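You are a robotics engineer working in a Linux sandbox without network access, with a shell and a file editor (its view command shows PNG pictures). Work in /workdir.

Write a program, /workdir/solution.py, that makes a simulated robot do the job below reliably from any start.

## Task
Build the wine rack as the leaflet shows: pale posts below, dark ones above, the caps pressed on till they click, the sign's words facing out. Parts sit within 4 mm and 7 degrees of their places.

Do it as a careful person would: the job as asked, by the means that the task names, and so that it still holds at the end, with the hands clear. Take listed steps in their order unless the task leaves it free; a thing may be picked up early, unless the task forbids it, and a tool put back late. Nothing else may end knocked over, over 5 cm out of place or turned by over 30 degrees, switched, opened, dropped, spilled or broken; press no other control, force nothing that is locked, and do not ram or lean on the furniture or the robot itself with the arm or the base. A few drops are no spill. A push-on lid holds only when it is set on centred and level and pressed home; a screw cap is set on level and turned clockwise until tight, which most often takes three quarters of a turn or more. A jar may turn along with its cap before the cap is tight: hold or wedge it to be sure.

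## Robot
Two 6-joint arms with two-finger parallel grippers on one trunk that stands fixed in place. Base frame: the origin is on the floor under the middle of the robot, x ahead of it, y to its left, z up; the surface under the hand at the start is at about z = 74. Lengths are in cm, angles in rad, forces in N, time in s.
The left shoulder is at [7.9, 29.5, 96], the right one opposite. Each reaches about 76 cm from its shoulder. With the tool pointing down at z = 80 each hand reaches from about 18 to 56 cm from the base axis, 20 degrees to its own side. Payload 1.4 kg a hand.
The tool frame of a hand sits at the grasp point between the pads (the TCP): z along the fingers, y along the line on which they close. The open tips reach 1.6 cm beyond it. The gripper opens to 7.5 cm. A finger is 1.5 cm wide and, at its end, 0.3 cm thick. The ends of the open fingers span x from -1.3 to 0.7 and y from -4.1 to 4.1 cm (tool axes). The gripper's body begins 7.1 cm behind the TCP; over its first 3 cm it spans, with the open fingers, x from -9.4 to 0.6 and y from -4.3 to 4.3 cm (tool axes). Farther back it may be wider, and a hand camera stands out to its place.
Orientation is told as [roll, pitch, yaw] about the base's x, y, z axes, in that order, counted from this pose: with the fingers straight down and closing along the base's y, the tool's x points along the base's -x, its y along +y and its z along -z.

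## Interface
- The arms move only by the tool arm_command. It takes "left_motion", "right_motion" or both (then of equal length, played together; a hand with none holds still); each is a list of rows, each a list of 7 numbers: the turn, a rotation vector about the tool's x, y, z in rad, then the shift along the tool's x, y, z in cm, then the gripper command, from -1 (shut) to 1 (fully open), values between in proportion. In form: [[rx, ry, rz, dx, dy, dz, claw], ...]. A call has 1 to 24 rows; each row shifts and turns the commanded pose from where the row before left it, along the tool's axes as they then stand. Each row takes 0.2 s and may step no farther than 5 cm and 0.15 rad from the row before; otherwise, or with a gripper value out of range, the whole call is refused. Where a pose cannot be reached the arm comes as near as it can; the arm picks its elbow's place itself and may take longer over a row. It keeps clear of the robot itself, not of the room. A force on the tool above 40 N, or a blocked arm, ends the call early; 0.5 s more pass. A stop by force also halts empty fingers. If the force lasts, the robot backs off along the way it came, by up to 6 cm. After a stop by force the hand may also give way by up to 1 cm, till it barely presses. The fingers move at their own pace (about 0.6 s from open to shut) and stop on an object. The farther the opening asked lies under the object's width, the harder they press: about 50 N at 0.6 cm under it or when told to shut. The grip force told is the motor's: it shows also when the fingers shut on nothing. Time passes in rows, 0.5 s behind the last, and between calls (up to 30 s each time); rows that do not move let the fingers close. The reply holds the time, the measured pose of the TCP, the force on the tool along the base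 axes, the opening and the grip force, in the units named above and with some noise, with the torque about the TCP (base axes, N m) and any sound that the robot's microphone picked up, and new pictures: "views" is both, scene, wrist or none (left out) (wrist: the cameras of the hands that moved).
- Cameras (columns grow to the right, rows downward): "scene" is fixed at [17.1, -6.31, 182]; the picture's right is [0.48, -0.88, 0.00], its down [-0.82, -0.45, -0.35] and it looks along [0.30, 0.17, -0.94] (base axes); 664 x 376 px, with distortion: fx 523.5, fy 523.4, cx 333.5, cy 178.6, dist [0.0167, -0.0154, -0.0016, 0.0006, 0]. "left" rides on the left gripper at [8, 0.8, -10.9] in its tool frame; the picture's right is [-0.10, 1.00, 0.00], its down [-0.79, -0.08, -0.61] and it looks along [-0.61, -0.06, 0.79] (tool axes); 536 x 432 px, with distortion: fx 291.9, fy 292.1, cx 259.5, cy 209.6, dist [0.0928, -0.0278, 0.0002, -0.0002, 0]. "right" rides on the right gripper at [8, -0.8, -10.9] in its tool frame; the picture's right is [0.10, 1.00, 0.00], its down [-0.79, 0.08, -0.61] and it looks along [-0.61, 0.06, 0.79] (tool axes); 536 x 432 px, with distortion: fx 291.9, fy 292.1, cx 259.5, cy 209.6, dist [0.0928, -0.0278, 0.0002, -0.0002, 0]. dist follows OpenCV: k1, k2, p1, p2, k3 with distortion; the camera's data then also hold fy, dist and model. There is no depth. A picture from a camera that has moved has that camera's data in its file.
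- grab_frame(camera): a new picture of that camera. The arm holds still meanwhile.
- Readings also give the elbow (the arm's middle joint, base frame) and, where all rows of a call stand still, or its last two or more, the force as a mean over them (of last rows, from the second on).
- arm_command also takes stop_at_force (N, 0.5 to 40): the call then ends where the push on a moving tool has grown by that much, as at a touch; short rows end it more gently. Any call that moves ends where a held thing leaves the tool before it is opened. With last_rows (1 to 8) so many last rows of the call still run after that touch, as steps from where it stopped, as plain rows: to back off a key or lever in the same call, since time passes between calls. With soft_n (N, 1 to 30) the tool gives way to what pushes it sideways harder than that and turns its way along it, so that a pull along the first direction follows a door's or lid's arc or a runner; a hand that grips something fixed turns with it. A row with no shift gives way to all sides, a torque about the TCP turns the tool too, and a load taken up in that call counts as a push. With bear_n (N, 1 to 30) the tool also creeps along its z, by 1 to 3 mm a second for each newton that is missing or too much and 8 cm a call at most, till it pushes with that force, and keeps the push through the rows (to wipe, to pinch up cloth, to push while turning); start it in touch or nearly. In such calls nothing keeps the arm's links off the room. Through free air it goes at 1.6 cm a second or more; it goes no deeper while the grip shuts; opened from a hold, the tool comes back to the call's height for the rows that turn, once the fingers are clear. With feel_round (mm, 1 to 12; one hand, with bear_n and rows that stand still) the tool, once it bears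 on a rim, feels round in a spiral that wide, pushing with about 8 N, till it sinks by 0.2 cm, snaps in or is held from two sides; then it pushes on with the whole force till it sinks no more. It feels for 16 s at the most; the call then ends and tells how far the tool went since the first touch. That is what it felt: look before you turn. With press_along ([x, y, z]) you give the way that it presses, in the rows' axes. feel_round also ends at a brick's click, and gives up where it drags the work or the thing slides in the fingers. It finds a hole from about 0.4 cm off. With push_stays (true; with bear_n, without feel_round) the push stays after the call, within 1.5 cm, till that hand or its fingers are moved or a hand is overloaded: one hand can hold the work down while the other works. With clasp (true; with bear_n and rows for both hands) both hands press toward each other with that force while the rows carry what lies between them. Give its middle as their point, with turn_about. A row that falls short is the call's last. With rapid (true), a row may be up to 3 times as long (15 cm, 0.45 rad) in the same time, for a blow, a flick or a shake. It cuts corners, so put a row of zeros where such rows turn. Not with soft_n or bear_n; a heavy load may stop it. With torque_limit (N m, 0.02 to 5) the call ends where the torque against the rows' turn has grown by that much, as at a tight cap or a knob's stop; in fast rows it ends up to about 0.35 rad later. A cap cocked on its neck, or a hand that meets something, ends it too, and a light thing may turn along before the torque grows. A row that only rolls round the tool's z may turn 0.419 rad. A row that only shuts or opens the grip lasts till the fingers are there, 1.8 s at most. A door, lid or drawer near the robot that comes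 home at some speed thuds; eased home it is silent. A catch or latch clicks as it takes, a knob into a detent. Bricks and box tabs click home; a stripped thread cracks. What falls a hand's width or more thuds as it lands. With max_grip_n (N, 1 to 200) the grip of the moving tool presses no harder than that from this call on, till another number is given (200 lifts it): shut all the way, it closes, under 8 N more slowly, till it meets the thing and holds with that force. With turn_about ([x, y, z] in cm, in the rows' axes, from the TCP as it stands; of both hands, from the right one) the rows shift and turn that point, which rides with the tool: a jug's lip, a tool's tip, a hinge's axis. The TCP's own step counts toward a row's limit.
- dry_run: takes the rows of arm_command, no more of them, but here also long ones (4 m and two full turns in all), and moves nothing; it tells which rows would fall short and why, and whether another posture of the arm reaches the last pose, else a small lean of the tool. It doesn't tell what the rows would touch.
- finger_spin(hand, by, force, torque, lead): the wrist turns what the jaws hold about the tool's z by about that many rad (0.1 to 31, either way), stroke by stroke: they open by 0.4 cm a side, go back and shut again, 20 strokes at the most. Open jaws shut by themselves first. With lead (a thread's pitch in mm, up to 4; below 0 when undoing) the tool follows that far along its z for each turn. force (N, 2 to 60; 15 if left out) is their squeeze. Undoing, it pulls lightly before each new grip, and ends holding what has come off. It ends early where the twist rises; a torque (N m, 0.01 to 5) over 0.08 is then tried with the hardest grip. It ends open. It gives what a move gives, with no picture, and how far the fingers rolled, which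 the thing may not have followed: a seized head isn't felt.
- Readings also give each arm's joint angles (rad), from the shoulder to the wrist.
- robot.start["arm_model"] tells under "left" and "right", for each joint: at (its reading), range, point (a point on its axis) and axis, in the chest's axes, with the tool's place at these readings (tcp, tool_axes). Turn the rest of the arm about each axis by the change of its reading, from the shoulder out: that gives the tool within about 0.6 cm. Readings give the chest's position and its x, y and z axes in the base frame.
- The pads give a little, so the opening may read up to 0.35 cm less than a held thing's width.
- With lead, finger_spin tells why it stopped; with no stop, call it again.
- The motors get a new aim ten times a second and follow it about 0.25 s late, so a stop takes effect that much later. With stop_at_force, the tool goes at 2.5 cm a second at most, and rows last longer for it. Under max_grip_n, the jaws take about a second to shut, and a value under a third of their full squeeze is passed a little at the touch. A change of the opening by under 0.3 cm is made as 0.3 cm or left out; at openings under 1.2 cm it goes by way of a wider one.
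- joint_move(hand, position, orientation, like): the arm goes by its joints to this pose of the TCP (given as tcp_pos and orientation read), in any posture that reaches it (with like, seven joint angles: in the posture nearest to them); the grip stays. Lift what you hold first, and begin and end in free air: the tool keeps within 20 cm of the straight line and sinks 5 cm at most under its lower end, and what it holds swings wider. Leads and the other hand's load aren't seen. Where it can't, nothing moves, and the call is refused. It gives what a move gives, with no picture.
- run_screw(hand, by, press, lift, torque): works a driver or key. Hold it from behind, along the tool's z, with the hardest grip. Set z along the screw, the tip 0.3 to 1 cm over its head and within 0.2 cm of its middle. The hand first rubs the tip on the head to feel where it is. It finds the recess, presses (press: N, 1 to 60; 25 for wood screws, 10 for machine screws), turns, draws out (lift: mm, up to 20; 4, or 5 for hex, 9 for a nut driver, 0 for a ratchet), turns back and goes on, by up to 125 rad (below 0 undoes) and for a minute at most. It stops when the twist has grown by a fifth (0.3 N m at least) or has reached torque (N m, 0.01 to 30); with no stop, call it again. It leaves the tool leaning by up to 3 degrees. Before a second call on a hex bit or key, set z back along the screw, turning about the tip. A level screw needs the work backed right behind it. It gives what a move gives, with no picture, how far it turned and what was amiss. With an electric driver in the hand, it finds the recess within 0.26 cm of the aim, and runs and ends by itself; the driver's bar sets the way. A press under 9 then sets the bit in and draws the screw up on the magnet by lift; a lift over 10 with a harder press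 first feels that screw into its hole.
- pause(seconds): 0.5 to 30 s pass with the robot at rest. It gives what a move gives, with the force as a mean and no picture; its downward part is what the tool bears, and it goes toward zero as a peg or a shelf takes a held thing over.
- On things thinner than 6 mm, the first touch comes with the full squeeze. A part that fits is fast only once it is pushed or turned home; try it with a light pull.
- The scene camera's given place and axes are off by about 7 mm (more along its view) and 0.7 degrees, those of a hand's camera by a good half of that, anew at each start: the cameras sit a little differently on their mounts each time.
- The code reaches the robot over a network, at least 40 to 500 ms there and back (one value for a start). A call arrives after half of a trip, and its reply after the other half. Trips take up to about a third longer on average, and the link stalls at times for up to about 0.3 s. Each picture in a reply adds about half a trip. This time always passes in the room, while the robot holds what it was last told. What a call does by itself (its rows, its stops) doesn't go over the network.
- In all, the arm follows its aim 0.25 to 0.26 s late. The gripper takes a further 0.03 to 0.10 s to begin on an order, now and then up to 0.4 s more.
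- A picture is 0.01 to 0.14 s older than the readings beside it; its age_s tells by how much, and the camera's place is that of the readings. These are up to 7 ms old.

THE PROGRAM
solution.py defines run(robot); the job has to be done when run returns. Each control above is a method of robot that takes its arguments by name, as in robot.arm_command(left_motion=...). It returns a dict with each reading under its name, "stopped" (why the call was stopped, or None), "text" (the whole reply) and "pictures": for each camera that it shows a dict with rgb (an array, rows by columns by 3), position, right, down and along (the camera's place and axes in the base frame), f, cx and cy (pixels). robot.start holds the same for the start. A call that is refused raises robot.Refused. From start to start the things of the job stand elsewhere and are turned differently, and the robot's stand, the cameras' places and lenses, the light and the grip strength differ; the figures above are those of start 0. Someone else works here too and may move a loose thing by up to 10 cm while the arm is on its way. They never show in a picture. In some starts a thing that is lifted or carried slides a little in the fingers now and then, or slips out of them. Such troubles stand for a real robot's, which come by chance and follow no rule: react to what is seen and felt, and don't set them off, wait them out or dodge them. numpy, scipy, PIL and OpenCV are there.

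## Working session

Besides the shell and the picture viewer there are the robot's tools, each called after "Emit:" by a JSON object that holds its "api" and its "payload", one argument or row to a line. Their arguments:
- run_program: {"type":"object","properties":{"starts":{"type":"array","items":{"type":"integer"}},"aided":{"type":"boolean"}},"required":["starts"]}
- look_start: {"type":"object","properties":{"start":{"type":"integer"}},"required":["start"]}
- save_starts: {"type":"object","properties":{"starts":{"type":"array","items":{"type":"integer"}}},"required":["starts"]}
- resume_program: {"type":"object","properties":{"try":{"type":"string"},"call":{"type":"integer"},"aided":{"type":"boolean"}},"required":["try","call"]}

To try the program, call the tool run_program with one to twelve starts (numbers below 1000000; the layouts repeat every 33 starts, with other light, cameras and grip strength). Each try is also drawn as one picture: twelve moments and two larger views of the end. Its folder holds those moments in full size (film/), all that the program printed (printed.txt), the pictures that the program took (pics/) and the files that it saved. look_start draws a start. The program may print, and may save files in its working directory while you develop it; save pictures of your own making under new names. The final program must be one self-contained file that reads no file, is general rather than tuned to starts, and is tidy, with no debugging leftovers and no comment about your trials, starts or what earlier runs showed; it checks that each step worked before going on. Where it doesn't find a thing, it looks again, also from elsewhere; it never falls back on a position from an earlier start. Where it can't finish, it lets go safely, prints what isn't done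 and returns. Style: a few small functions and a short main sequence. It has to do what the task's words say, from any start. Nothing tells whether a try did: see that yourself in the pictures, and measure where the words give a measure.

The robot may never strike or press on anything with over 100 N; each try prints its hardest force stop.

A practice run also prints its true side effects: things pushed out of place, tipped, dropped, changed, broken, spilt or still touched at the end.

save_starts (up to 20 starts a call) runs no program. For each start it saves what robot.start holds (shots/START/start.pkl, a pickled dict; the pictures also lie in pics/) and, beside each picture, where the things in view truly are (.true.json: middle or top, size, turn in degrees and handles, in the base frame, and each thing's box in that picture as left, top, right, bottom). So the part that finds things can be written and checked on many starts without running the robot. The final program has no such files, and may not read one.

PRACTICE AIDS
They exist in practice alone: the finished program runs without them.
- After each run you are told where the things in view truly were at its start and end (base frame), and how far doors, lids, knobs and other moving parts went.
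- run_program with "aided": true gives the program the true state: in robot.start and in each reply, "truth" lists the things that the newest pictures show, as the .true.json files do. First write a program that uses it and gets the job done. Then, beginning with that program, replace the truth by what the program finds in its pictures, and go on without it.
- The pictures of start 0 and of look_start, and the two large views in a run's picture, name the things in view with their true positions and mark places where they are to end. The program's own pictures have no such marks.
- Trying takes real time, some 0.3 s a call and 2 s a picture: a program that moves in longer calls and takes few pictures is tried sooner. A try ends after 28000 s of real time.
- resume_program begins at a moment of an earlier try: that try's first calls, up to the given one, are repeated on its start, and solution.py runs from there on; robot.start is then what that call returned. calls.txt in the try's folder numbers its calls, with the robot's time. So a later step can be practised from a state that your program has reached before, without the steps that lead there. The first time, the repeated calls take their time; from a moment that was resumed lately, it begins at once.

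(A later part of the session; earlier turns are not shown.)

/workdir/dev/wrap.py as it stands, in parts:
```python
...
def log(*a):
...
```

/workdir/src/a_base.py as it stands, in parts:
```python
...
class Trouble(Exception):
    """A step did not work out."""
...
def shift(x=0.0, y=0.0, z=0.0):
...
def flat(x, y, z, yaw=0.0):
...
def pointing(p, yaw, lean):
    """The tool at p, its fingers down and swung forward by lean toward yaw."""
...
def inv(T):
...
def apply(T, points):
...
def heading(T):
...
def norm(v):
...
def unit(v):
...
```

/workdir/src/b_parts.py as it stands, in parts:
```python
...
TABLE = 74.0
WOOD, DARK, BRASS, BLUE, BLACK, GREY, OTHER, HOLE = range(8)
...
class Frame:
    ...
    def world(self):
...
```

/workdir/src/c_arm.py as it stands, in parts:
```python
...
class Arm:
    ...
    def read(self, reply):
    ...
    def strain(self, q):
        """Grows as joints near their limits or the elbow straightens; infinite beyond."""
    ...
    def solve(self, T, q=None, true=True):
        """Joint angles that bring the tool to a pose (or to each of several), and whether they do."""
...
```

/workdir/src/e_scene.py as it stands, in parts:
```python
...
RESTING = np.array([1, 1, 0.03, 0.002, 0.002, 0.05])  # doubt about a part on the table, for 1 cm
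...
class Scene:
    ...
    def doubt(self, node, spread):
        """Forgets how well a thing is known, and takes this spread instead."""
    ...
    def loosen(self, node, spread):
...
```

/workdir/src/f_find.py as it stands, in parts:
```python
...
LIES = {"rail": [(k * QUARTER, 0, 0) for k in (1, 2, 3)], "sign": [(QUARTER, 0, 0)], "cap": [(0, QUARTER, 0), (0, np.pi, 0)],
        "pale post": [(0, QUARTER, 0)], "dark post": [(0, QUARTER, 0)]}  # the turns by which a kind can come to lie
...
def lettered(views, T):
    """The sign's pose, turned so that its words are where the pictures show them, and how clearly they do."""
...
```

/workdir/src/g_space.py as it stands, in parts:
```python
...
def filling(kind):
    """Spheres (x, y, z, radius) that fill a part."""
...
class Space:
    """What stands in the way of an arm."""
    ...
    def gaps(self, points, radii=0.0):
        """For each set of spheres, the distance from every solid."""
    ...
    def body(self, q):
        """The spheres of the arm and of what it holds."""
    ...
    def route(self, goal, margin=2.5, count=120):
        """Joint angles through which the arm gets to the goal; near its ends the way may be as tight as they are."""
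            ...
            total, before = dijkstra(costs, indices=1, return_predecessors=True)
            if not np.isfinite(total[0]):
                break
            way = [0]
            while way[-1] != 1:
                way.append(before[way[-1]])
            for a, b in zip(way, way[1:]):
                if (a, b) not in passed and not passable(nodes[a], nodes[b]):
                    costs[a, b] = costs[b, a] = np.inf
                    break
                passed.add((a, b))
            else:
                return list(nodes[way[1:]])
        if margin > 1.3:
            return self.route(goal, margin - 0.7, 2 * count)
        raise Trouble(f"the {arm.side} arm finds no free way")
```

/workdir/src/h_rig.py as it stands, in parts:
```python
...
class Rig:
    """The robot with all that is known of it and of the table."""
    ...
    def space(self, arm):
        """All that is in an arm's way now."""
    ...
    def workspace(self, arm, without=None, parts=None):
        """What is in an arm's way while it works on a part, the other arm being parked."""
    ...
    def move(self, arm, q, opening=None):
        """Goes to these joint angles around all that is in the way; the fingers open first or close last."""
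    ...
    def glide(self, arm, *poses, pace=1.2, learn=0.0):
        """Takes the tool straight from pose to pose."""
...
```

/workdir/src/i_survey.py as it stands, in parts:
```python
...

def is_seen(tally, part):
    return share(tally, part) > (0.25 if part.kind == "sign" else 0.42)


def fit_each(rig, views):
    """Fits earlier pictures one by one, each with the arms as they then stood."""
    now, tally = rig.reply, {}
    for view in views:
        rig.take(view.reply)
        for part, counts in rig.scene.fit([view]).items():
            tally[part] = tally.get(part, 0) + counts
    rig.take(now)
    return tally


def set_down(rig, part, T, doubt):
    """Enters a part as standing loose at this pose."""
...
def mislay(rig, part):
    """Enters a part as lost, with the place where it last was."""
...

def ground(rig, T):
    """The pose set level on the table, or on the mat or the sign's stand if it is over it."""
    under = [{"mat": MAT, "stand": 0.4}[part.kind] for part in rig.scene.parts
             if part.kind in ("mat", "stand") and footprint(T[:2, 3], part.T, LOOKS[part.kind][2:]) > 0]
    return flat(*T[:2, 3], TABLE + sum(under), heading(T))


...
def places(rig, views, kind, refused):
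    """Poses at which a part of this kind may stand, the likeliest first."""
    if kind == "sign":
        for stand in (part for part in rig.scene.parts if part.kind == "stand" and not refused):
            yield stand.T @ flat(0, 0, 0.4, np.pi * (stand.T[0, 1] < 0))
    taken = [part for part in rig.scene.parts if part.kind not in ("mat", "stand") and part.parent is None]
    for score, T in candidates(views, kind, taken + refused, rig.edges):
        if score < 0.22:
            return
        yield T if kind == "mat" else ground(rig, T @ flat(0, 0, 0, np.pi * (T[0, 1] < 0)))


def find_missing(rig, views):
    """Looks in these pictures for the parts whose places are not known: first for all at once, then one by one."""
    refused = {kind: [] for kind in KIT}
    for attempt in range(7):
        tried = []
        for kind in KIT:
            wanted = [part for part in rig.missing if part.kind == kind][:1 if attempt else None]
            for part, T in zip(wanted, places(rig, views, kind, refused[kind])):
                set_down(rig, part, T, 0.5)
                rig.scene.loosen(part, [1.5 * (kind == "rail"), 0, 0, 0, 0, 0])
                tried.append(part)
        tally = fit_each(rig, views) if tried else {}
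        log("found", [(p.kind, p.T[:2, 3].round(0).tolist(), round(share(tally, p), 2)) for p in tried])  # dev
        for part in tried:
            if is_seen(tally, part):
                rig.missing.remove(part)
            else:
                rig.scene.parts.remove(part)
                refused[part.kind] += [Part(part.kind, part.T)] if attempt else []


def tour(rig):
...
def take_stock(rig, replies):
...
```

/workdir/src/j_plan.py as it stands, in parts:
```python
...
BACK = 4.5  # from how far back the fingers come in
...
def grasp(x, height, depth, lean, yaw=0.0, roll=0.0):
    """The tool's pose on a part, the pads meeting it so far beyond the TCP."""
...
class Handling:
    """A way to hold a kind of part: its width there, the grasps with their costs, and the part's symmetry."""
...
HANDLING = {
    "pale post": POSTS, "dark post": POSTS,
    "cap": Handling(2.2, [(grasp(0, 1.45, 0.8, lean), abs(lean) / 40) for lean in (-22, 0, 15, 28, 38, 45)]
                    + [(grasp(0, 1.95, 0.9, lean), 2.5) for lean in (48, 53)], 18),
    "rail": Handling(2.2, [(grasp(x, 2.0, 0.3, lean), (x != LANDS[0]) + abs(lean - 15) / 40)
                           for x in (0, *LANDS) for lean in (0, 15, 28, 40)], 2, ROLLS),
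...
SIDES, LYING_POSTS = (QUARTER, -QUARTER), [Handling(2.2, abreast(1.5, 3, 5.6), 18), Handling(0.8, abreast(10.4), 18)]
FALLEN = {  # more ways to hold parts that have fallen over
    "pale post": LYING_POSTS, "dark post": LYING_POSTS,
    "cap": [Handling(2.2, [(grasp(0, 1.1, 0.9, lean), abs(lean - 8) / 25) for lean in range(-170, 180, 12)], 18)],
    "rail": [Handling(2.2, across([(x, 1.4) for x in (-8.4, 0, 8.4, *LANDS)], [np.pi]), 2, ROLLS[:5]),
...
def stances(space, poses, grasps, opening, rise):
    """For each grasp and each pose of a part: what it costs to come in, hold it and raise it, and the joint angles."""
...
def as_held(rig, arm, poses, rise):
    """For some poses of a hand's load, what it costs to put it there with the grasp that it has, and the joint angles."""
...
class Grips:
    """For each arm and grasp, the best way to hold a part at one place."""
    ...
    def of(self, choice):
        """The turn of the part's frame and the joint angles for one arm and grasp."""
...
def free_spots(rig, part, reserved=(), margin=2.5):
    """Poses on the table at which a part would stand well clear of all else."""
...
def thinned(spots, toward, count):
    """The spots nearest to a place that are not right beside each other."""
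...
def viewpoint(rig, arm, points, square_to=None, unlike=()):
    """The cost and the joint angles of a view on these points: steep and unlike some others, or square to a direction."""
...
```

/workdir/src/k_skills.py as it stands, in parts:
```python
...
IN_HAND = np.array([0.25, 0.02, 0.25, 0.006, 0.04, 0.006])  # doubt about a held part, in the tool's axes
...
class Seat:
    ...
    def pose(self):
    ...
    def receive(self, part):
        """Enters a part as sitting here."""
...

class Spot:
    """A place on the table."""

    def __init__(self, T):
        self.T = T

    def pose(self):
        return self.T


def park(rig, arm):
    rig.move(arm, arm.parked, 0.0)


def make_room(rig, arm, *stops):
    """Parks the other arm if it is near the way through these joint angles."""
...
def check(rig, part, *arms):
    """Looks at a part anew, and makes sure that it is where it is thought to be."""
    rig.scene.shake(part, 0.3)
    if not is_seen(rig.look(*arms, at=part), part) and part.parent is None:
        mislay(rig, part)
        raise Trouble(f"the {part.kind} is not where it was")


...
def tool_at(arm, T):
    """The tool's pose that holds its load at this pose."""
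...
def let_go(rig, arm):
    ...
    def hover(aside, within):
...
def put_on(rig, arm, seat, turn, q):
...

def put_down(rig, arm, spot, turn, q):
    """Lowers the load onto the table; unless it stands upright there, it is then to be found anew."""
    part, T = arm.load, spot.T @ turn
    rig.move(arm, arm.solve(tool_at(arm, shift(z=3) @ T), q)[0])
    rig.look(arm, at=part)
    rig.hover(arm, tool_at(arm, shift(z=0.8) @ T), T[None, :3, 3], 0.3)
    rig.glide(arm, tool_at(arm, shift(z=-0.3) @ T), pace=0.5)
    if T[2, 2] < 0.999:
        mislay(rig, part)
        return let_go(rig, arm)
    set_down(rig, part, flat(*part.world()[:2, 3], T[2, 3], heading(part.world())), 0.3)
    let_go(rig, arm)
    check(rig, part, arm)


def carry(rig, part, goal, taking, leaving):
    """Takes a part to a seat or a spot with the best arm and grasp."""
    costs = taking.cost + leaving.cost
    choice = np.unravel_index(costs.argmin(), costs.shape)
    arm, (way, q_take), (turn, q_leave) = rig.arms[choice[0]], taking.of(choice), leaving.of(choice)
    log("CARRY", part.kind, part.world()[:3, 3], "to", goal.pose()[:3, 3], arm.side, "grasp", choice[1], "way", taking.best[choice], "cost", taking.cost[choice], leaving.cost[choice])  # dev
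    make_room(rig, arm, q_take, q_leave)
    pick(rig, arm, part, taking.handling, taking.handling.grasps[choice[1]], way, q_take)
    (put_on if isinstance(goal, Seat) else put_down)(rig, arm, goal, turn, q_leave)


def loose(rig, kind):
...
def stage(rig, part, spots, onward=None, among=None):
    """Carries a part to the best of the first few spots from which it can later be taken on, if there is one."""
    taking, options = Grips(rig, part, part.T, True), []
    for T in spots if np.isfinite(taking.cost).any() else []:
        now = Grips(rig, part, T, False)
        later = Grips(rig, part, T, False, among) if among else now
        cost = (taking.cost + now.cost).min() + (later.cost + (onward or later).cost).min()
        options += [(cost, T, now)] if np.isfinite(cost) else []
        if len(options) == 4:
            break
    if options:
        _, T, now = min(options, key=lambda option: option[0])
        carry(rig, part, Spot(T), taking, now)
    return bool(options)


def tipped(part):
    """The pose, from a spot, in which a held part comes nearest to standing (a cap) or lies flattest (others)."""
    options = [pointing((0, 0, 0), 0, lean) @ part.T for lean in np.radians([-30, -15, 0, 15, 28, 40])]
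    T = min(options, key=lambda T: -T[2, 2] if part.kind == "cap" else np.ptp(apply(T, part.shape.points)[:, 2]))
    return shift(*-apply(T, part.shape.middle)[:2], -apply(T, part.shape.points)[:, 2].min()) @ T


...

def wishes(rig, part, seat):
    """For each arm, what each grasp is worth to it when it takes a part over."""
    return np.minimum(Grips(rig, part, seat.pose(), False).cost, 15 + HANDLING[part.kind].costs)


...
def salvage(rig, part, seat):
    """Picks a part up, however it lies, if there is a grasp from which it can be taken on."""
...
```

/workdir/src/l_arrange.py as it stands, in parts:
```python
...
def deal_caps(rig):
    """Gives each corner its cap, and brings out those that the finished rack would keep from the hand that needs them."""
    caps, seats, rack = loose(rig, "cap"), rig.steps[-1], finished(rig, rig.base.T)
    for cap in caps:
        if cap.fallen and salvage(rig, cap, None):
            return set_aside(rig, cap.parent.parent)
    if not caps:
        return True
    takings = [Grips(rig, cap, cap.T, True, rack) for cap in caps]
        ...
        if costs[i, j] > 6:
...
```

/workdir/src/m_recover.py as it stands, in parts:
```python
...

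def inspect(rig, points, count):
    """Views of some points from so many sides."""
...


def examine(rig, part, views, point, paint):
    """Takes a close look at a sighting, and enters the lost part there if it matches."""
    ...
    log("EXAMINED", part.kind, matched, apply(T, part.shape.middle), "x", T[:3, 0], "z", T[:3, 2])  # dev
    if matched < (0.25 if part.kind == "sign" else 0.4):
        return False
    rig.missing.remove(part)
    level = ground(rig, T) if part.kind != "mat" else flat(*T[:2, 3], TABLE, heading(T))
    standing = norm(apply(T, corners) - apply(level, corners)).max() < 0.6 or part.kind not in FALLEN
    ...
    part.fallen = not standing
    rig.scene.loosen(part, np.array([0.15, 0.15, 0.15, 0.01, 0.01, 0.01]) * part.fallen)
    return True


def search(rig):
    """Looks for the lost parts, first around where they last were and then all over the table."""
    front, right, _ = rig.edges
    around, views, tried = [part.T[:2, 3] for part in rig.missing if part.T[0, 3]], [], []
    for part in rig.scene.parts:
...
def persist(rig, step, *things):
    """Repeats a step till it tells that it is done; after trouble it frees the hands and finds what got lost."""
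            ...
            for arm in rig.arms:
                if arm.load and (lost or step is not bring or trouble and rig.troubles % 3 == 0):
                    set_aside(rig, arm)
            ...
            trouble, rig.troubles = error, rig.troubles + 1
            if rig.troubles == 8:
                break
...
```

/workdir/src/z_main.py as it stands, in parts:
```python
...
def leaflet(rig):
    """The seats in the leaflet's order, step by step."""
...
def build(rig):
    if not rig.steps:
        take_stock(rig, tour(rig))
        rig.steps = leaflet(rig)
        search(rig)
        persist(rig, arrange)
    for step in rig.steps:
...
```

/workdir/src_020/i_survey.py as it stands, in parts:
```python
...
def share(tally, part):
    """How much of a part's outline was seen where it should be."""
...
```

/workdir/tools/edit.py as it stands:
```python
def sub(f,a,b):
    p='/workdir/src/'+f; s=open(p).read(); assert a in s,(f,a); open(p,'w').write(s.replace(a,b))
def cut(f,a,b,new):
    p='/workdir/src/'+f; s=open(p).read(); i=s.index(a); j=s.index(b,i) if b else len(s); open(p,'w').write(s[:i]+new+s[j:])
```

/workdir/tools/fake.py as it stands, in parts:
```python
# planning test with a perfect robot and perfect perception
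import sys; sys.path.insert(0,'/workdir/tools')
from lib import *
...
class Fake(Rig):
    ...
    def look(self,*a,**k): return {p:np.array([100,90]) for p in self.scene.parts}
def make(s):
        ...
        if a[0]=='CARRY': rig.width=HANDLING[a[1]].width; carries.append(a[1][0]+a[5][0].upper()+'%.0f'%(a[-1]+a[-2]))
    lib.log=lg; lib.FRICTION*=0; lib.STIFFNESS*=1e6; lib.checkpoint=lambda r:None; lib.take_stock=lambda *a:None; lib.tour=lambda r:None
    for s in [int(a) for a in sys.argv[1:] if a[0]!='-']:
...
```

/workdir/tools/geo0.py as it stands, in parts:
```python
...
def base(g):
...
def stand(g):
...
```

```bash
cd /workdir; cat > /tmp/e3.py <<'E'
import sys; sys.path.insert(0,'/workdir/tools')
from edit import *
cut('i_survey.py',"def is_seen","def fit_each",'''def is_seen(matched, kind, needed=0.33):
    """Whether so much of an outline is enough; a sign is dark and has its words near its edge."""
    return matched > needed * (0.7 if kind == "sign" else 1)


''')
sub('i_survey.py',"            if is_seen(tally, part):","            if is_seen(share(tally, part), part.kind, 0.4):")
sub('k_skills.py',"if not is_seen(rig.look(*arms, at=part), part) and part.parent is None:","if not is_seen(share(rig.look(*arms, at=part), part), part.kind) and part.parent is None:")
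sub('m_recover.py','    if matched < (0.25 if part.kind == "sign" else 0.4):','    if not is_seen(matched, part.kind):')
sub('i_survey.py',"            yield stand.T @ flat(0, 0, 0.4, np.pi * (stand.T[0, 1] < 0))","            yield stand.T @ shift(z=0.4)")
sub('i_survey.py',"ground(rig, T @ flat(0, 0, 0, np.pi * (T[0, 1] < 0)))","ground(rig, T)")
sub('i_survey.py',"""    find_missing(rig, views)
""","""    find_missing(rig, views)
    return views
""")
cut('m_recover.py',"def inspect","def examine",'''def inspect(rig, points, count, square_to=None):
    """Views of some points from so many sides."""
    views = []
    for _ in range(count):
        options = [(*viewpoint(rig, arm, points, square_to, [view.T for view in views]), arm) for arm in rig.arms]
        _, q, arm = min(options, key=lambda option: option[0])
        make_room(rig, arm, q)
        rig.move(arm, q, 0.0)
        rig.look(arm)
        views += rig.seen
    return views


def read_sign(rig, sign, views):
    """Makes out which way the sign's words face, if need be by a look at its sides."""
    if lettered(views, sign.T)[1] < 0.4:
        views = views + inspect(rig, apply(sign.T, sign.shape.middles), 2, heading(sign.T))
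    sign.T = lettered(views, sign.T)[0]
    rig.scene.doubt(sign, 0.2 * RESTING)


''')
sub('m_recover.py',"""    level = ground(rig, T) if""","""    T = lettered(views, T)[0] if part.kind == "sign" else T
    level = ground(rig, T) if""")
sub('m_recover.py',"""    rig.scene.loosen(part, np.array([0.15, 0.15, 0.15, 0.01, 0.01, 0.01]) * part.fallen)
    return True
""","""    rig.scene.loosen(part, np.array([0.15, 0.15, 0.15, 0.01, 0.01, 0.01]) * part.fallen)
    if part.kind == "sign" and standing:
        read_sign(rig, part, views)
    return True


def survey(rig):
    """Finds all parts, and takes a closer look at the sign and at caps that may lie on their sides."""
    views = take_stock(rig, tour(rig))
    tally = fit_each(rig, views)
    for sign in loose(rig, "sign"):
        read_sign(rig, sign, views)
    for cap in loose(rig, "cap"):
        if share(tally, cap) < 0.77:
            mislay(rig, cap)
            fit_each(rig, views)
            examine(rig, cap, list(views), cap.T[:3, 3] + cap.shape.middle, BRASS)
    search(rig)
    return True
""")
sub('z_main.py',"""        take_stock(rig, tour(rig))
        rig.steps = leaflet(rig)
        search(rig)
""","""        survey(rig)
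        rig.steps = leaflet(rig)
""")
sub('j_plan.py','''    "cap": [Handling(2.2, [(grasp(0, 1.1, 0.9, lean), abs(lean - 8) / 25) for lean in range(-170, 180, 12)], 18)],''',
'''    "cap": [Handling(2.2, [(grasp(0, 1.1, 0.9, lean), 16 + abs(lean) / 40) for lean in range(-165, 180, 15)], 18), RIGHTING],''')
sub('j_plan.py',"FALLEN = {","RIGHTING = Handling(2.2, [(grasp(0, 1.1, 0.9, lean), abs(lean - 4) / 12 - 4) for lean in (-63, -55, -47, 55, 62, 70)], 18)\nFALLEN = {")
cut('k_skills.py',"def tipped","def wishes",'''def lies(part):
    """The poses, from a spot, in which a held part can be put down: upright, so that it tips upright, or lying."""
    options = [pointing((0, 0, 0), 0, lean) @ part.T for lean in np.radians(np.arange(-38, 47, 7))]
    tipping = sorted((T for T in options if T[2, 2] > 0.88 and part.kind == "cap"), key=lambda T: -T[2, 2])
    lying = min(options[1:-1], key=lambda T: abs(T[2, 2]) if part.kind == "cap" else np.ptp(apply(T, part.shape.points)[:, 2]))
    return [np.eye(4)] + [shift(*-apply(T, part.shape.middle)[:2], -apply(T, part.shape.points)[:, 2].min()) @ T
                          for T in tipping[:3] + [lying]]


def set_aside(rig, arm):
    """Puts what a hand holds on a free spot, upright if the grasp allows it, and a cap at least so that it can be righted."""
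    part = arm.load
    for margin, lie in itertools.product((2.5, 1.2), lies(part)):
        spots = thinned(free_spots(rig, part, margin=margin), (34, arm.pivots[0, 1] / 1.5), 40)
        poses = np.array([spot @ turn @ lie for spot in spots for turn in HANDLING[part.kind].turns])
        costs, q = as_held(rig, arm, poses, 3) if spots else (np.inf, None)
        if np.min(costs) == np.inf:
            continue
        best = np.argsort(costs + np.linspace(0, 2, len(costs)))[:min(200, np.isfinite(costs).sum())]
        if part.kind == "cap" and lie[2, 2] < 0.8:
            grasps = np.concatenate([RIGHTING.grasps, flat(0, 0, 0, np.pi) @ RIGHTING.grasps])
            onward = [stances(rig.workspace(hand), poses[best], grasps, RIGHTING.opening + 1, 3.5)[0] for hand in rig.arms]
            best = best[np.argsort(costs[best] + np.min(onward + np.tile(RIGHTING.costs, 2)[:, None], (0, 1), initial=50))]
        log("ASIDE", part.kind, poses[best[0], :2, 3], "tilt", np.degrees(np.arccos(lie[2, 2])), poses[best[0], :3, 2])  # dev
        make_room(rig, arm, q[best[0]])
        put_down(rig, arm, poses[best[0]], q[best[0]])
        return mislay(rig, part)
    raise Trouble(f"there is no room to put the {part.kind} down")


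''')
cut('k_skills.py',"def put_down","def carry",'''def put_down(rig, arm, T, q):
    """Lowers the load onto the table, to this pose."""
    part = arm.load
    rig.move(arm, arm.solve(tool_at(arm, shift(z=3) @ T), q)[0])
    rig.look(arm, at=part)
    rig.hover(arm, tool_at(arm, shift(z=0.8) @ T), T[None, :3, 3], 0.3)
    rig.glide(arm, tool_at(arm, shift(z=-0.3) @ T), pace=0.5)
    set_down(rig, part, flat(*part.world()[:2, 3], T[2, 3], heading(part.world())) if T[2, 2] > 0.999 else T, 0.3)
    let_go(rig, arm)


''')
sub('k_skills.py',"""    (put_on if isinstance(goal, Seat) else put_down)(rig, arm, goal, turn, q_leave)
""","""    if isinstance(goal, Seat):
        put_on(rig, arm, goal, turn, q_leave)
    else:
        put_down(rig, arm, goal @ turn, q_leave)
        check(rig, part, arm)
""")
sub('k_skills.py','"to", goal.pose()[:3, 3]','"to", (goal.pose() if isinstance(goal, Seat) else goal)[:3, 3]')
sub('k_skills.py',"carry(rig, part, Spot(T), taking, now)","carry(rig, part, T, taking, now)")
cut('k_skills.py',"class Spot","def park","")
sub('m_recover.py',"rig.troubles % 3 == 0","rig.troubles % 2 == 0")
sub('l_arrange.py',"""        if cap.fallen and salvage(rig, cap, None):
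            return set_aside(rig, cap.parent.parent)
""","""        if cap.fallen and salvage(rig, cap, None):
            return set_aside(rig, cap.parent.parent)
    caps = [cap for cap in caps if not cap.fallen]
""")
sub('../tools/fake.py',"lib.take_stock=lambda *a:None; lib.tour=lambda r:None","lib.survey=lambda *a:None")
E
python3 /tmp/e3.py; python3 tools/build.py dev; grep -n "in_the_way(rig, \[goal\])" -A6 src/l_arrange.py; grep -B8 -m1 TROUBLE view/f2.txt | cut -c1-150; grep -c TROUBLE view/f2.txt; grep "CARRY pale" view/f2.txt | cut -c1-150
```

```text
built 2239 lines
113:    for part in in_the_way(rig, [goal])[0]:
114-        spots = thinned(free_spots(rig, part, way), (30, part.T[1, 3]), 30)
115-        if not stage(rig, part, spots, among=rig.scene.parts + finished(rig, goal)):
116-            rig.stuck.append(part)
117-            raise Trouble(f"a {part.kind} cannot be taken out of the way")
118-    for _ in range(3):
119-        if norm(apply(goal, RIM_POINTS) - apply(rig.base.T, RIM_POINTS)).max() > 1.6:
move left 1 [47.94 16.3  89.07]
CARRY pale post [ 52.01 -31.59  74.8 ] to [29.83 18.29 78.6 ] right grasp 3 way 14 cost 1.2 0.2
move left 2 [ 25.  34. 102.]
move right 3 [ 51.51 -28.74  83.85]
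move right 2 [29.83 18.29 87.8 ]
viewpoint left 6.8 [-90.  37.] 36.0 1.0
move left 1 [34.04 34.96 97.47]
CARRY pale post [ 51.98 -36.83  74.8 ] to [37.19 -8.73 78.6 ] right grasp 2 way 0 cost 0.4 0.2
TROUBLE the right arm finds no free way
1
CARRY pale post [ 52.03 -21.1   74.8 ] to [41.41 21.44 78.6 ] right grasp 4 way 15 cost 1.4 0.4
CARRY pale post [ 52.03 -26.35  74.8 ] to [48.77 -5.58 78.6 ] right grasp 3 way 14 cost 1.2 0.2
CARRY pale post [ 52.01 -31.59  74.8 ] to [29.83 18.29 78.6 ] right grasp 3 way 14 cost 1.2 0.2
CARRY pale post [ 51.98 -36.83  74.8 ] to [37.19 -8.73 78.6 ] right grasp 2 way 0 cost 0.4 0.2
CARRY pale post [ 51.98 -36.83  74.8 ] to [37.19 -8.73 78.6 ] right grasp 2 way 0 cost 0.4 0.2  File "/tmp/e3.py", line 44
    ""","""    rig.scene.loosen(part, np.array([0.15, 0.15, 0.15, 0.01, 0.01, 0.01]) * part.fallen)
        ^^^^^^^^^^^^^^^^^^^^^^^^^^^^^^^^^^^^^^^^^^^^^^^^^^^^^^^^^^^^^^^^^^^^^^^^^^^^^^^^^^^^^^^^^^^
SyntaxError: invalid syntax. Perhaps you forgot a comma?
```

```bash
cd /workdir; pgrep -af fake.py; python3 - <<'E'
s=open('/tmp/e3.py').read()
a=s.index('""","""    rig.scene.loosen(part, np.array([0.15'); b=s.index('    search(rig)\n    return True\n""")')
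s=s[:a]+'""",\'\'\''+s[a+7:b]+"    search(rig)\n    return True\n''')"+s[b+len('    search(rig)\n    return True\n""")'):]
open('/tmp/e3.py','w').write(s)
E
python3 /tmp/e3.py; python3 tools/build.py dev; tail -5 view/f2.txt | cut -c1-150
```

```text
built 2266 lines
viewpoint left 5.0 [-30.  12.] 29.0 1.0
move left 2 [ 23.76  -1.94 108.01]
move left 2 [ 25.  34. 102.]
move right 1 [ 25. -34. 102.]
16 ok 22 cL3 sR3 rL4 rL6 pR2 pR1 pR1 pR1 pR1 rL1 rL2 dR2 dR1 dR1 dR0 dR0 rL2 rL1 cL3 cR4 cR3 cR3 268s sim 698s
```

```bash
cd /workdir/tools; cat > t18.py <<'E'
import sys; sys.path.insert(0,'/workdir/tools')
from fake import *
lib.FRICTION*=0; lib.STIFFNESS*=1e6; lib.log=lambda *a:None
rig=make(16); rig.steps=leaflet(rig); rig.base.T=flat(38,6,74,np.radians(-74.8)); L,R=rig.arms
L.q=L.aim=L.parked; R.q=R.aim=R.parked
for p in loose(rig,'pale post'):
    if p.T[1,3]>-35: rig.scene.parts.remove(p)
part=loose(rig,'pale post')[0]; print(rig.edges)
g=Grips(rig,part,part.T,True); way,q=g.of((1,2)); G=g.handling.grasps[2]; print(g.cost[1],g.best[1])
R.opening=3.8; goal=R.solve(part.world()@way@G@shift(z=-BACK),q)[0]
sp=rig.space(R); gp=sp.gaps(*sp.body(goal)); print(goal,np.argsort(gp)[:4],np.sort(gp)[:4])
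t=time.time()
try: print(len(sp.route(goal)),time.time()-t)
except Trouble as e: print(e,time.time()-t)
R.q=R.aim=q; R.gap=2.2; R.load=part; part.parent,part.T=R.grip,inv(G); rig.scene.doubt(R.grip,IN_HAND)
rig.glide(R,shift(z=3.5)@R.world()); sp=rig.space(R); gp=sp.gaps(*sp.body(R.q)); print(np.argsort(gp)[:4],np.sort(gp)[:4])
seat=[s for s in rig.steps[2] if norm(s.pose()[:2,3]-(37.2,-8.7))<1][0]; l=Grips(rig,part,seat.pose(),False); turn,q=l.of((1,2))
goal=R.solve(tool_at(R,shift(z=3.6)@seat.pose()@turn),q)[0]; gp=sp.gaps(*sp.body(goal)); print(goal,np.argsort(gp)[:4],np.sort(gp)[:4]); t=time.time()
try: print(len(sp.route(goal)),time.time()-t)
except Trouble as e: print(e,time.time()-t)
for up in (0,3,6,9,12,15): 
    qq=R.solve(shift(z=up)@R.world(),R.q)[0]; gp=sp.gaps(*sp.body(qq)); print(up,np.argsort(gp)[:3],np.sort(gp)[:3],R.strain(qq))
E
OMP_NUM_THREADS=1 python3 t18.py
```

```text
(np.float64(21.600000000000012), np.float64(-48.00000000000006), np.float64(63.59999999999954))
[1.53 1.   0.4  0.54 0.86 1.22] [ 5 14  0  1 15 15]
[-0.17  0.47  1.84  0.31  1.48 -0.15] [61 60 69 67] [1.45 1.69 5.44 5.53]
1 0.008336305618286133
[53 67 65 64] [3.34 3.48 3.57 3.69]
[0.72 0.48 1.63 1.09 2.09 1.69] [51 47 69  2] [2.03 6.23 6.49 8.03]
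2 0.07944989204406738
0 [53 67 65] [3.34 3.48 3.57] 0.09336106364485296
3 [64 65 67] [3.77 4.28 4.55] 0.07444277975117809
6 [65 64 67] [4.39 4.93 5.62] 0.056181113177289584
9 [65 67 64] [4.81 6.54 6.99] 0.040284413035284065
12 [65 67  0] [6.4  7.84 8.47] 0.027991588696959113
15 [ 0  3 65] [8.46 8.57 8.64] 0.041514257079440384
```

```bash
cd /workdir; python3 - <<'E'
import sys; sys.path.insert(0,'/workdir/tools')
from edit import *
sub('g_space.py',"""                    costs[a, b] = costs[b, a] = np.inf
""","""                    costs[a, b] = costs[b, a] = np.inf
                    costs[[a, b]] *= 1.05
                    costs[:, [a, b]] *= 1.05
""")
E
cd tools; (OMP_NUM_THREADS=1 python3 fake.py 20 19 25 > ../view/f1.txt 2>&1 &);  OMP_NUM_THREADS=1 timeout 560 python3 fake.py 16 4 1 2>&1 | cut -c1-170; cut -c1-170 ../view/f1.txt
```

```text
BASE [44.9   8.49] -86.8 to [38.  6.] -74.8 25.7
16 ok 20 cL3 sR3 rL4 rL6 pR2 pR1 pR1 pR1 rL1 rL2 dR2 dR1 dR1 dR0 rL2 rL1 cL3 cR4 cR3 cR3 57s sim 687s
BASE [35.35 12.76] -90.2 to [35.35 12.76] -90.2 23.8
4 ok 20 sL4 cL2 rL4 rL6 pL1 pR2 pR1 pR1 rL2 rL2 dL2 dL2 dR0 dR0 rL3 rL2 cL4 cL4 cR4 cR3 55s sim 668s
BASE [48.1  10.71] -79.3 to [38.  6.] -67.3 27.8
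1 ok 21 cL2 cR2 sR3 rL3 rL6 pR2 pR1 pR1 pR1 rL2 rL2 dR2 dR1 dR1 dR0 rL2 rL2 cL3 cL3 cR4 cR3 55s sim 700s
BASE [39.77 12.23] 165.9 to [39.77 12.23] 165.9 38.6
20 ok 20 sL2 sL3 rL6 rL3 pL1 pL1 pR2 pR1 rL2 rL1 dL1 dR1 dR1 dR0 rL1 rL2 cL3 cR4 cL3 cR3 44s sim 656s
BASE [38.46 10.52] -83.5 to [38.46 10.52] -83.5 26.5
19 ok 19 sL4 rL3 rL6 pL1 pR2 pR2 pL1 rL2 rL2 dL2 dR2 dR1 dR0 rL3 rL2 cL3 cR6 cR3 cR3 48s sim 618s
BASE [39.57  7.23] -89.0 to [39.57  7.23] -89.0 30.3
25 ok 19 sL4 rR3 rL6 pL1 pR2 pL2 pL1 rL2 rL2 dR2 dR1 dR1 dR1 rL4 rL2 cL3 cL3 cR3 cR3 60s sim 630s
```

```bash
cd /workdir/tools; cat > rescue.py <<'E'
# rescue.py kind seeds... : planning test with a fallen part
import sys; sys.path.insert(0,'/workdir/tools')
from fake import *
lib.FRICTION*=0; lib.STIFFNESS*=1e6
def settle(rig,part,T):
    if part.kind=='cap' and T[2,2]>.8 or T[2,2]>.99: set_down(rig,part,ground(rig,T),.1); return
    R=T[:3,:3]; k=np.abs(R[2]).argmax() if part.kind in('rail','sign') else None
    if k is None: z=unit(R[:,2]*[1,1,0]); x=np.array([0,0,-1.]); R=np.c_[x,np.cross(z,x),z]
    else: R=Rot.align_vectors([[0,0,np.sign(R[2,k])]],[R[:,k]])[0].as_matrix()@R
    W=np.eye(4); W[:3,:3]=R; W[:3,3]=apply(T,part.shape.middle)-R@part.shape.middle; W[2,3]+=TABLE-apply(W,part.shape.points)[:,2].min()
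    set_down(rig,part,W,.1); part.fallen=W[2,2]<.99
def search(rig):
    for p in list(rig.missing): rig.missing.remove(p); settle(rig,p,p.T)
lib.search=search
pick0=lib.pick
def pick(rig,arm,part,h,*a): rig.width=h.width; steps.append('pick'+arm.side[0].upper()+'%.1f'%h.width); return pick0(rig,arm,part,h,*a)
lib.pick=pick
def lg(*a):
    if a[0]=='TROUBLE': steps.append('!'+str(a[1])[:34])
    if a[0]=='ASIDE': steps.append('aside%.0f'%a[4])
    if a[0]=='meeting': steps.append('m%.0f'%a[4])
    if '-v' in sys.argv and a[0] in('SALVAGE','DELIVER','meeting','ASIDE','CARRY'): print('  ',*a)
lib.log=lg
kind=sys.argv[1].replace('_',' ')
for seed in [int(a) for a in sys.argv[2:] if a[0]!='-']:
    rng=np.random.default_rng(seed); s=[4,5,8,12,19,24,25,29][seed%8]; rig=make(s); rig.steps=leaflet(rig); seats=sum(rig.steps,[])
    n=rng.choice([i for i,x in enumerate(seats) if x.kind==kind])
    for x in seats[:n]: x.receive(sorted(loose(rig,x.kind),key=lambda p:p.T[0,3])[0])
    part=loose(rig,kind)[0]; seat=seats[n]; P0=part.T[:2,3].copy()
    for p in loose(rig,kind)[1:]: rig.scene.parts.remove(p)
    for a in rig.arms: a.q=a.aim=a.parked
    while True:
        t=rng.random(); lie=LIES[kind][rng.integers(len(LIES[kind]))]; xy=P0*(1-t)+t*seat.pose()[:2,3]+rng.normal(0,6,2)
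        yaw=rng.uniform(-np.pi,np.pi) if kind!='rail' else heading(part.T)+rng.normal(0,.5)+np.pi*rng.integers(2)
        settle(rig,part,flat(*xy,TABLE,yaw)@pose(turn=lie)@shift(*-part.shape.middle)); pts=apply(part.T,filling(kind)[:,:3])
        if Space(None,[],[p for p in rig.scene.parts if p is not part]).gaps(pts,filling(kind)[:,3]).min()>-.1 and pts[:,0].min()>rig.edges[0] and pts[:,1].min()>rig.edges[1]: break
    steps=[]; t=time.time(); desc='%d L%d n%d at %.0f,%.0f x%s z%s'%(seed,s,n,*xy,part.T[:3,0].round(1),part.T[:3,2].round(1)); lib.Rig.whim=Rig.whim
    try: persist(rig,bring,seat); r='ok'
    except Trouble as e: r='FAIL'
    print(' '.join(desc.split()),r,' '.join(x for i,x in enumerate(steps) if x not in steps[:i] or x[0] not in '!m')[:130],'%.0fs'%(time.time()-t),flush=True)
E
sed -i 's/if rig.troubles == 8:/if rig.troubles == PATIENCE:/' ../src/m_recover.py; sed -i '1a\
\
PATIENCE = 8  # so many troubles are borne in one step' ../src/m_recover.py; sed -i 's/^lib.FRICTION\*=0; lib.STIFFNESS\*=1e6$/lib.FRICTION*=0; lib.STIFFNESS*=1e6; lib.PATIENCE=2/' rescue.py; head -6 ../src/m_recover.py
(OMP_NUM_THREADS=1 timeout 500 python3 rescue.py rail $(seq 0 11) > ../view/f1.txt 2>&1 &);  OMP_NUM_THREADS=1 timeout 520 python3 rescue.py cap $(seq 0 11) 2>&1 | cut -c1-190; cut -c1-190 ../view/f1.txt
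```

```text
# ---------------------------------------------------------------- getting over trouble

PATIENCE = 8  # so many troubles are borne in one step


def inspect(rig, points, count, square_to=None):
Traceback (most recent call last):
  File "/workdir/tools/rescue.py", line 38, in <module>
    try: persist(rig,bring,seat); r='ok'
         ~~~~~~~^^^^^^^^^^^^^^^^
  File "/workdir/src/m_recover.py", line 126, in persist
    if step(rig, *things):
       ~~~~^^^^^^^^^^^^^^
  File "/workdir/src/k_skills.py", line 347, in bring
    fetch(rig, seat)
    ~~~~~^^^^^^^^^^^
  File "/workdir/src/k_skills.py", line 322, in fetch
    if any(salvage(rig, part, seat) for part in parts if part.fallen):
       ~~~^^^^^^^^^^^^^^^^^^^^^^^^^^^^^^^^^^^^^^^^^^^^^^^^^^^^^^^^^^^
  File "/workdir/src/k_skills.py", line 322, in <genexpr>
    if any(salvage(rig, part, seat) for part in parts if part.fallen):
           ~~~~~~~^^^^^^^^^^^^^^^^^
  File "/workdir/src/k_skills.py", line 304, in salvage
    for handling in [HANDLING[part.kind]] + FALLEN[part.kind] * part.fallen:
                                            ~~~~~~~~~~~~~~~~~~^~~~~~~~~~~~~
TypeError: can't multiply sequence by non-int of type 'numpy.bool'
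```

```bash
cd /workdir/tools; pkill -f rescue.py; sed -i 's/part.fallen=W\[2,2\]<.99/part.fallen=bool(W[2,2]<.99)/' rescue.py; sed -i 's/FALLEN\[part.kind\] \* part.fallen:/(FALLEN[part.kind] if part.fallen else []):/' ../src/k_skills.py
(OMP_NUM_THREADS=1 timeout 500 python3 rescue.py rail $(seq 0 11) > ../view/f1.txt 2>&1 &);  OMP_NUM_THREADS=1 timeout 520 python3 rescue.py cap $(seq 0 11) 2>&1 | cut -c1-190; cut -c1-190 ../view/f1.txt
```

```text
0 L4 n18 at 54,-4 x[ 0. 0. -1.] z[-0. 0. -0.] FAIL !no cap can be reached 1s
1 L5 n16 at 36,-12 x[ 0. 0. -1.] z[-1. -0.2 0. ] FAIL !no cap can be reached 2s
2 L8 n18 at 61,-41 x[ 0. 0. -1.] z[0.8 0.6 0. ] FAIL !no cap can be reached 1s
3 L12 n18 at 55,-29 x[ 0. 0. -1.] z[-0.8 -0.6 0. ] ok pickR2.2 aside9 pickR2.2 2s
4 L19 n17 at 59,-10 x[ 0. 0. -1.] z[ 0. 0. -0.] FAIL !no cap can be reached 2s
5 L24 n17 at 27,-14 x[ 0. 0. -1.] z[-0. 0. -0.] FAIL !no cap can be reached 1s
6 L25 n16 at 19,-6 x[ 0. 0. -1.] z[-0. 0. -0.] FAIL !no cap can be reached 1s
7 L29 n18 at 56,2 x[ 0. 0. -1.] z[ 0. -0. -0.] FAIL !no cap can be reached 1s
8 L4 n17 at 23,-3 x[ 0. 0. -1.] z[-0.7 0.7 0. ] FAIL !no cap can be reached 2s
9 L5 n16 at 20,-18 x[ 0. 0. -1.] z[ 0. 0. -0.] FAIL !no cap can be reached 1s
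10 L8 n18 at 71,-28 x[ 0. 0. -1.] z[-1. 0.3 0. ] ok pickR2.2 1s
11 L12 n15 at 41,-42 x[ 0. 0. -1.] z[ 0. 0. -0.] FAIL !no cap can be reached 1s
```

```bash
cd /workdir/tools; python3 - <<'E'
s=open('rescue.py').read()
s=s.replace("    if k is None: z=","    if k is None and R[2,2]<-.9: pass\n    elif k is None: z=")
open('rescue.py','w').write(s)
E
OMP_NUM_THREADS=1 timeout 300 python3 rescue.py pale_post $(seq 0 7) 2>&1 | cut -c1-190; OMP_NUM_THREADS=1 timeout 200 python3 rescue.py sign $(seq 0 4) 2>&1 | cut -c1-190; cut -c1-190 ../view/f1.txt
```

```text
0 L4 n6 at 46,-9 x[ 0. 0. -1.] z[-1. -0.2 0. ] ok pickL2.2 3s
1 L5 n4 at 52,-12 x[ 0. 0. -1.] z[-1. 0.2 0. ] ok pickL0.8 2s
2 L8 n6 at 58,-10 x[ 0. 0. -1.] z[ 0.9 -0.4 0. ] ok m23 pickR0.8 pickL2.2 aside0 pickR2.2 27s
3 L12 n6 at 24,-22 x[ 0. 0. -1.] z[-0.9 0.4 0. ] ok m8 pickR2.2 pickL2.2 10s
4 L19 n5 at 40,-8 x[ 0. 0. -1.] z[ 1. -0.1 0. ] FAIL !no pale post can be reached 2s
5 L24 n5 at 30,-17 x[ 0. 0. -1.] z[-0.3 0.9 0. ] ok pickL0.8 3s
6 L25 n4 at 52,29 x[ 0. 0. -1.] z[0.3 1. 0. ] FAIL !no pale post can be reached 3s
7 L29 n6 at 52,-9 x[ 0. 0. -1.] z[-1. 0. 0.] ok pickL0.8 2s
0 L4 n0 at 27,-9 x[ 0.4 -0.9 0. ] z[-0.9 -0.4 0. ] ok m18 pickL4.2 m19 pickR0.6 aside0 pickL0.6 13s
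1 L5 n0 at 31,-21 x[ 0.8 -0.5 0. ] z[-0.5 -0.8 0. ] ok m8 pickR4.2 pickL0.6 9s
2 L8 n0 at 28,-11 x[-0.6 -0.8 -0. ] z[-0.8 0.6 0. ] ok m7 pickL4.2 m8 pickR0.6 9s
3 L12 n0 at 26,-38 x[-0.5 -0.8 0. ] z[-0.8 0.5 -0. ] FAIL !no sign can be reached 1s
4 L19 n0 at 31,-18 x[ 0.7 -0.7 0. ] z[-0.7 -0.7 0. ] ok m19 pickL4.2 pickR0.6 aside0 pickR0.6 pickR0.6 14s
0 L4 n14 at 56,38 x[ 0.3 0.9 -0. ] z[ 0. 0. -1.] ok m22 pickL2.2 pickR2.2 aside0 pickL2.2 pickL2.2 19s
1 L5 n7 at 41,40 x[-0.9 -0.4 -0. ] z[ 0.4 -0.9 0. ] ok m4 pickL1.5 pickR2.2 8s
2 L8 n14 at 57,23 x[-0.8 0.6 0. ] z[0.6 0.8 0. ] ok m19 pickL2.8 pickR2.2 m5 pickL2.2 15s
3 L12 n13 at 55,21 x[-0.2 -1. 0. ] z[-1. 0.2 0. ] ok pickL1.5 2s
4 L19 n13 at 42,32 x[ 1. 0.1 -0. ] z[-0.1 1. 0. ] ok m7 pickL2.8 pickR2.2 11s
5 L24 n13 at 41,26 x[ 1. -0.1 0. ] z[ 0. 0. -1.] ok m6 pickL2.2 pickR2.2 9s
6 L25 n7 at 30,46 x[-0.5 0.9 0. ] z[-0.9 -0.5 -0. ] ok m4 pickL1.5 pickR2.2 9s
```

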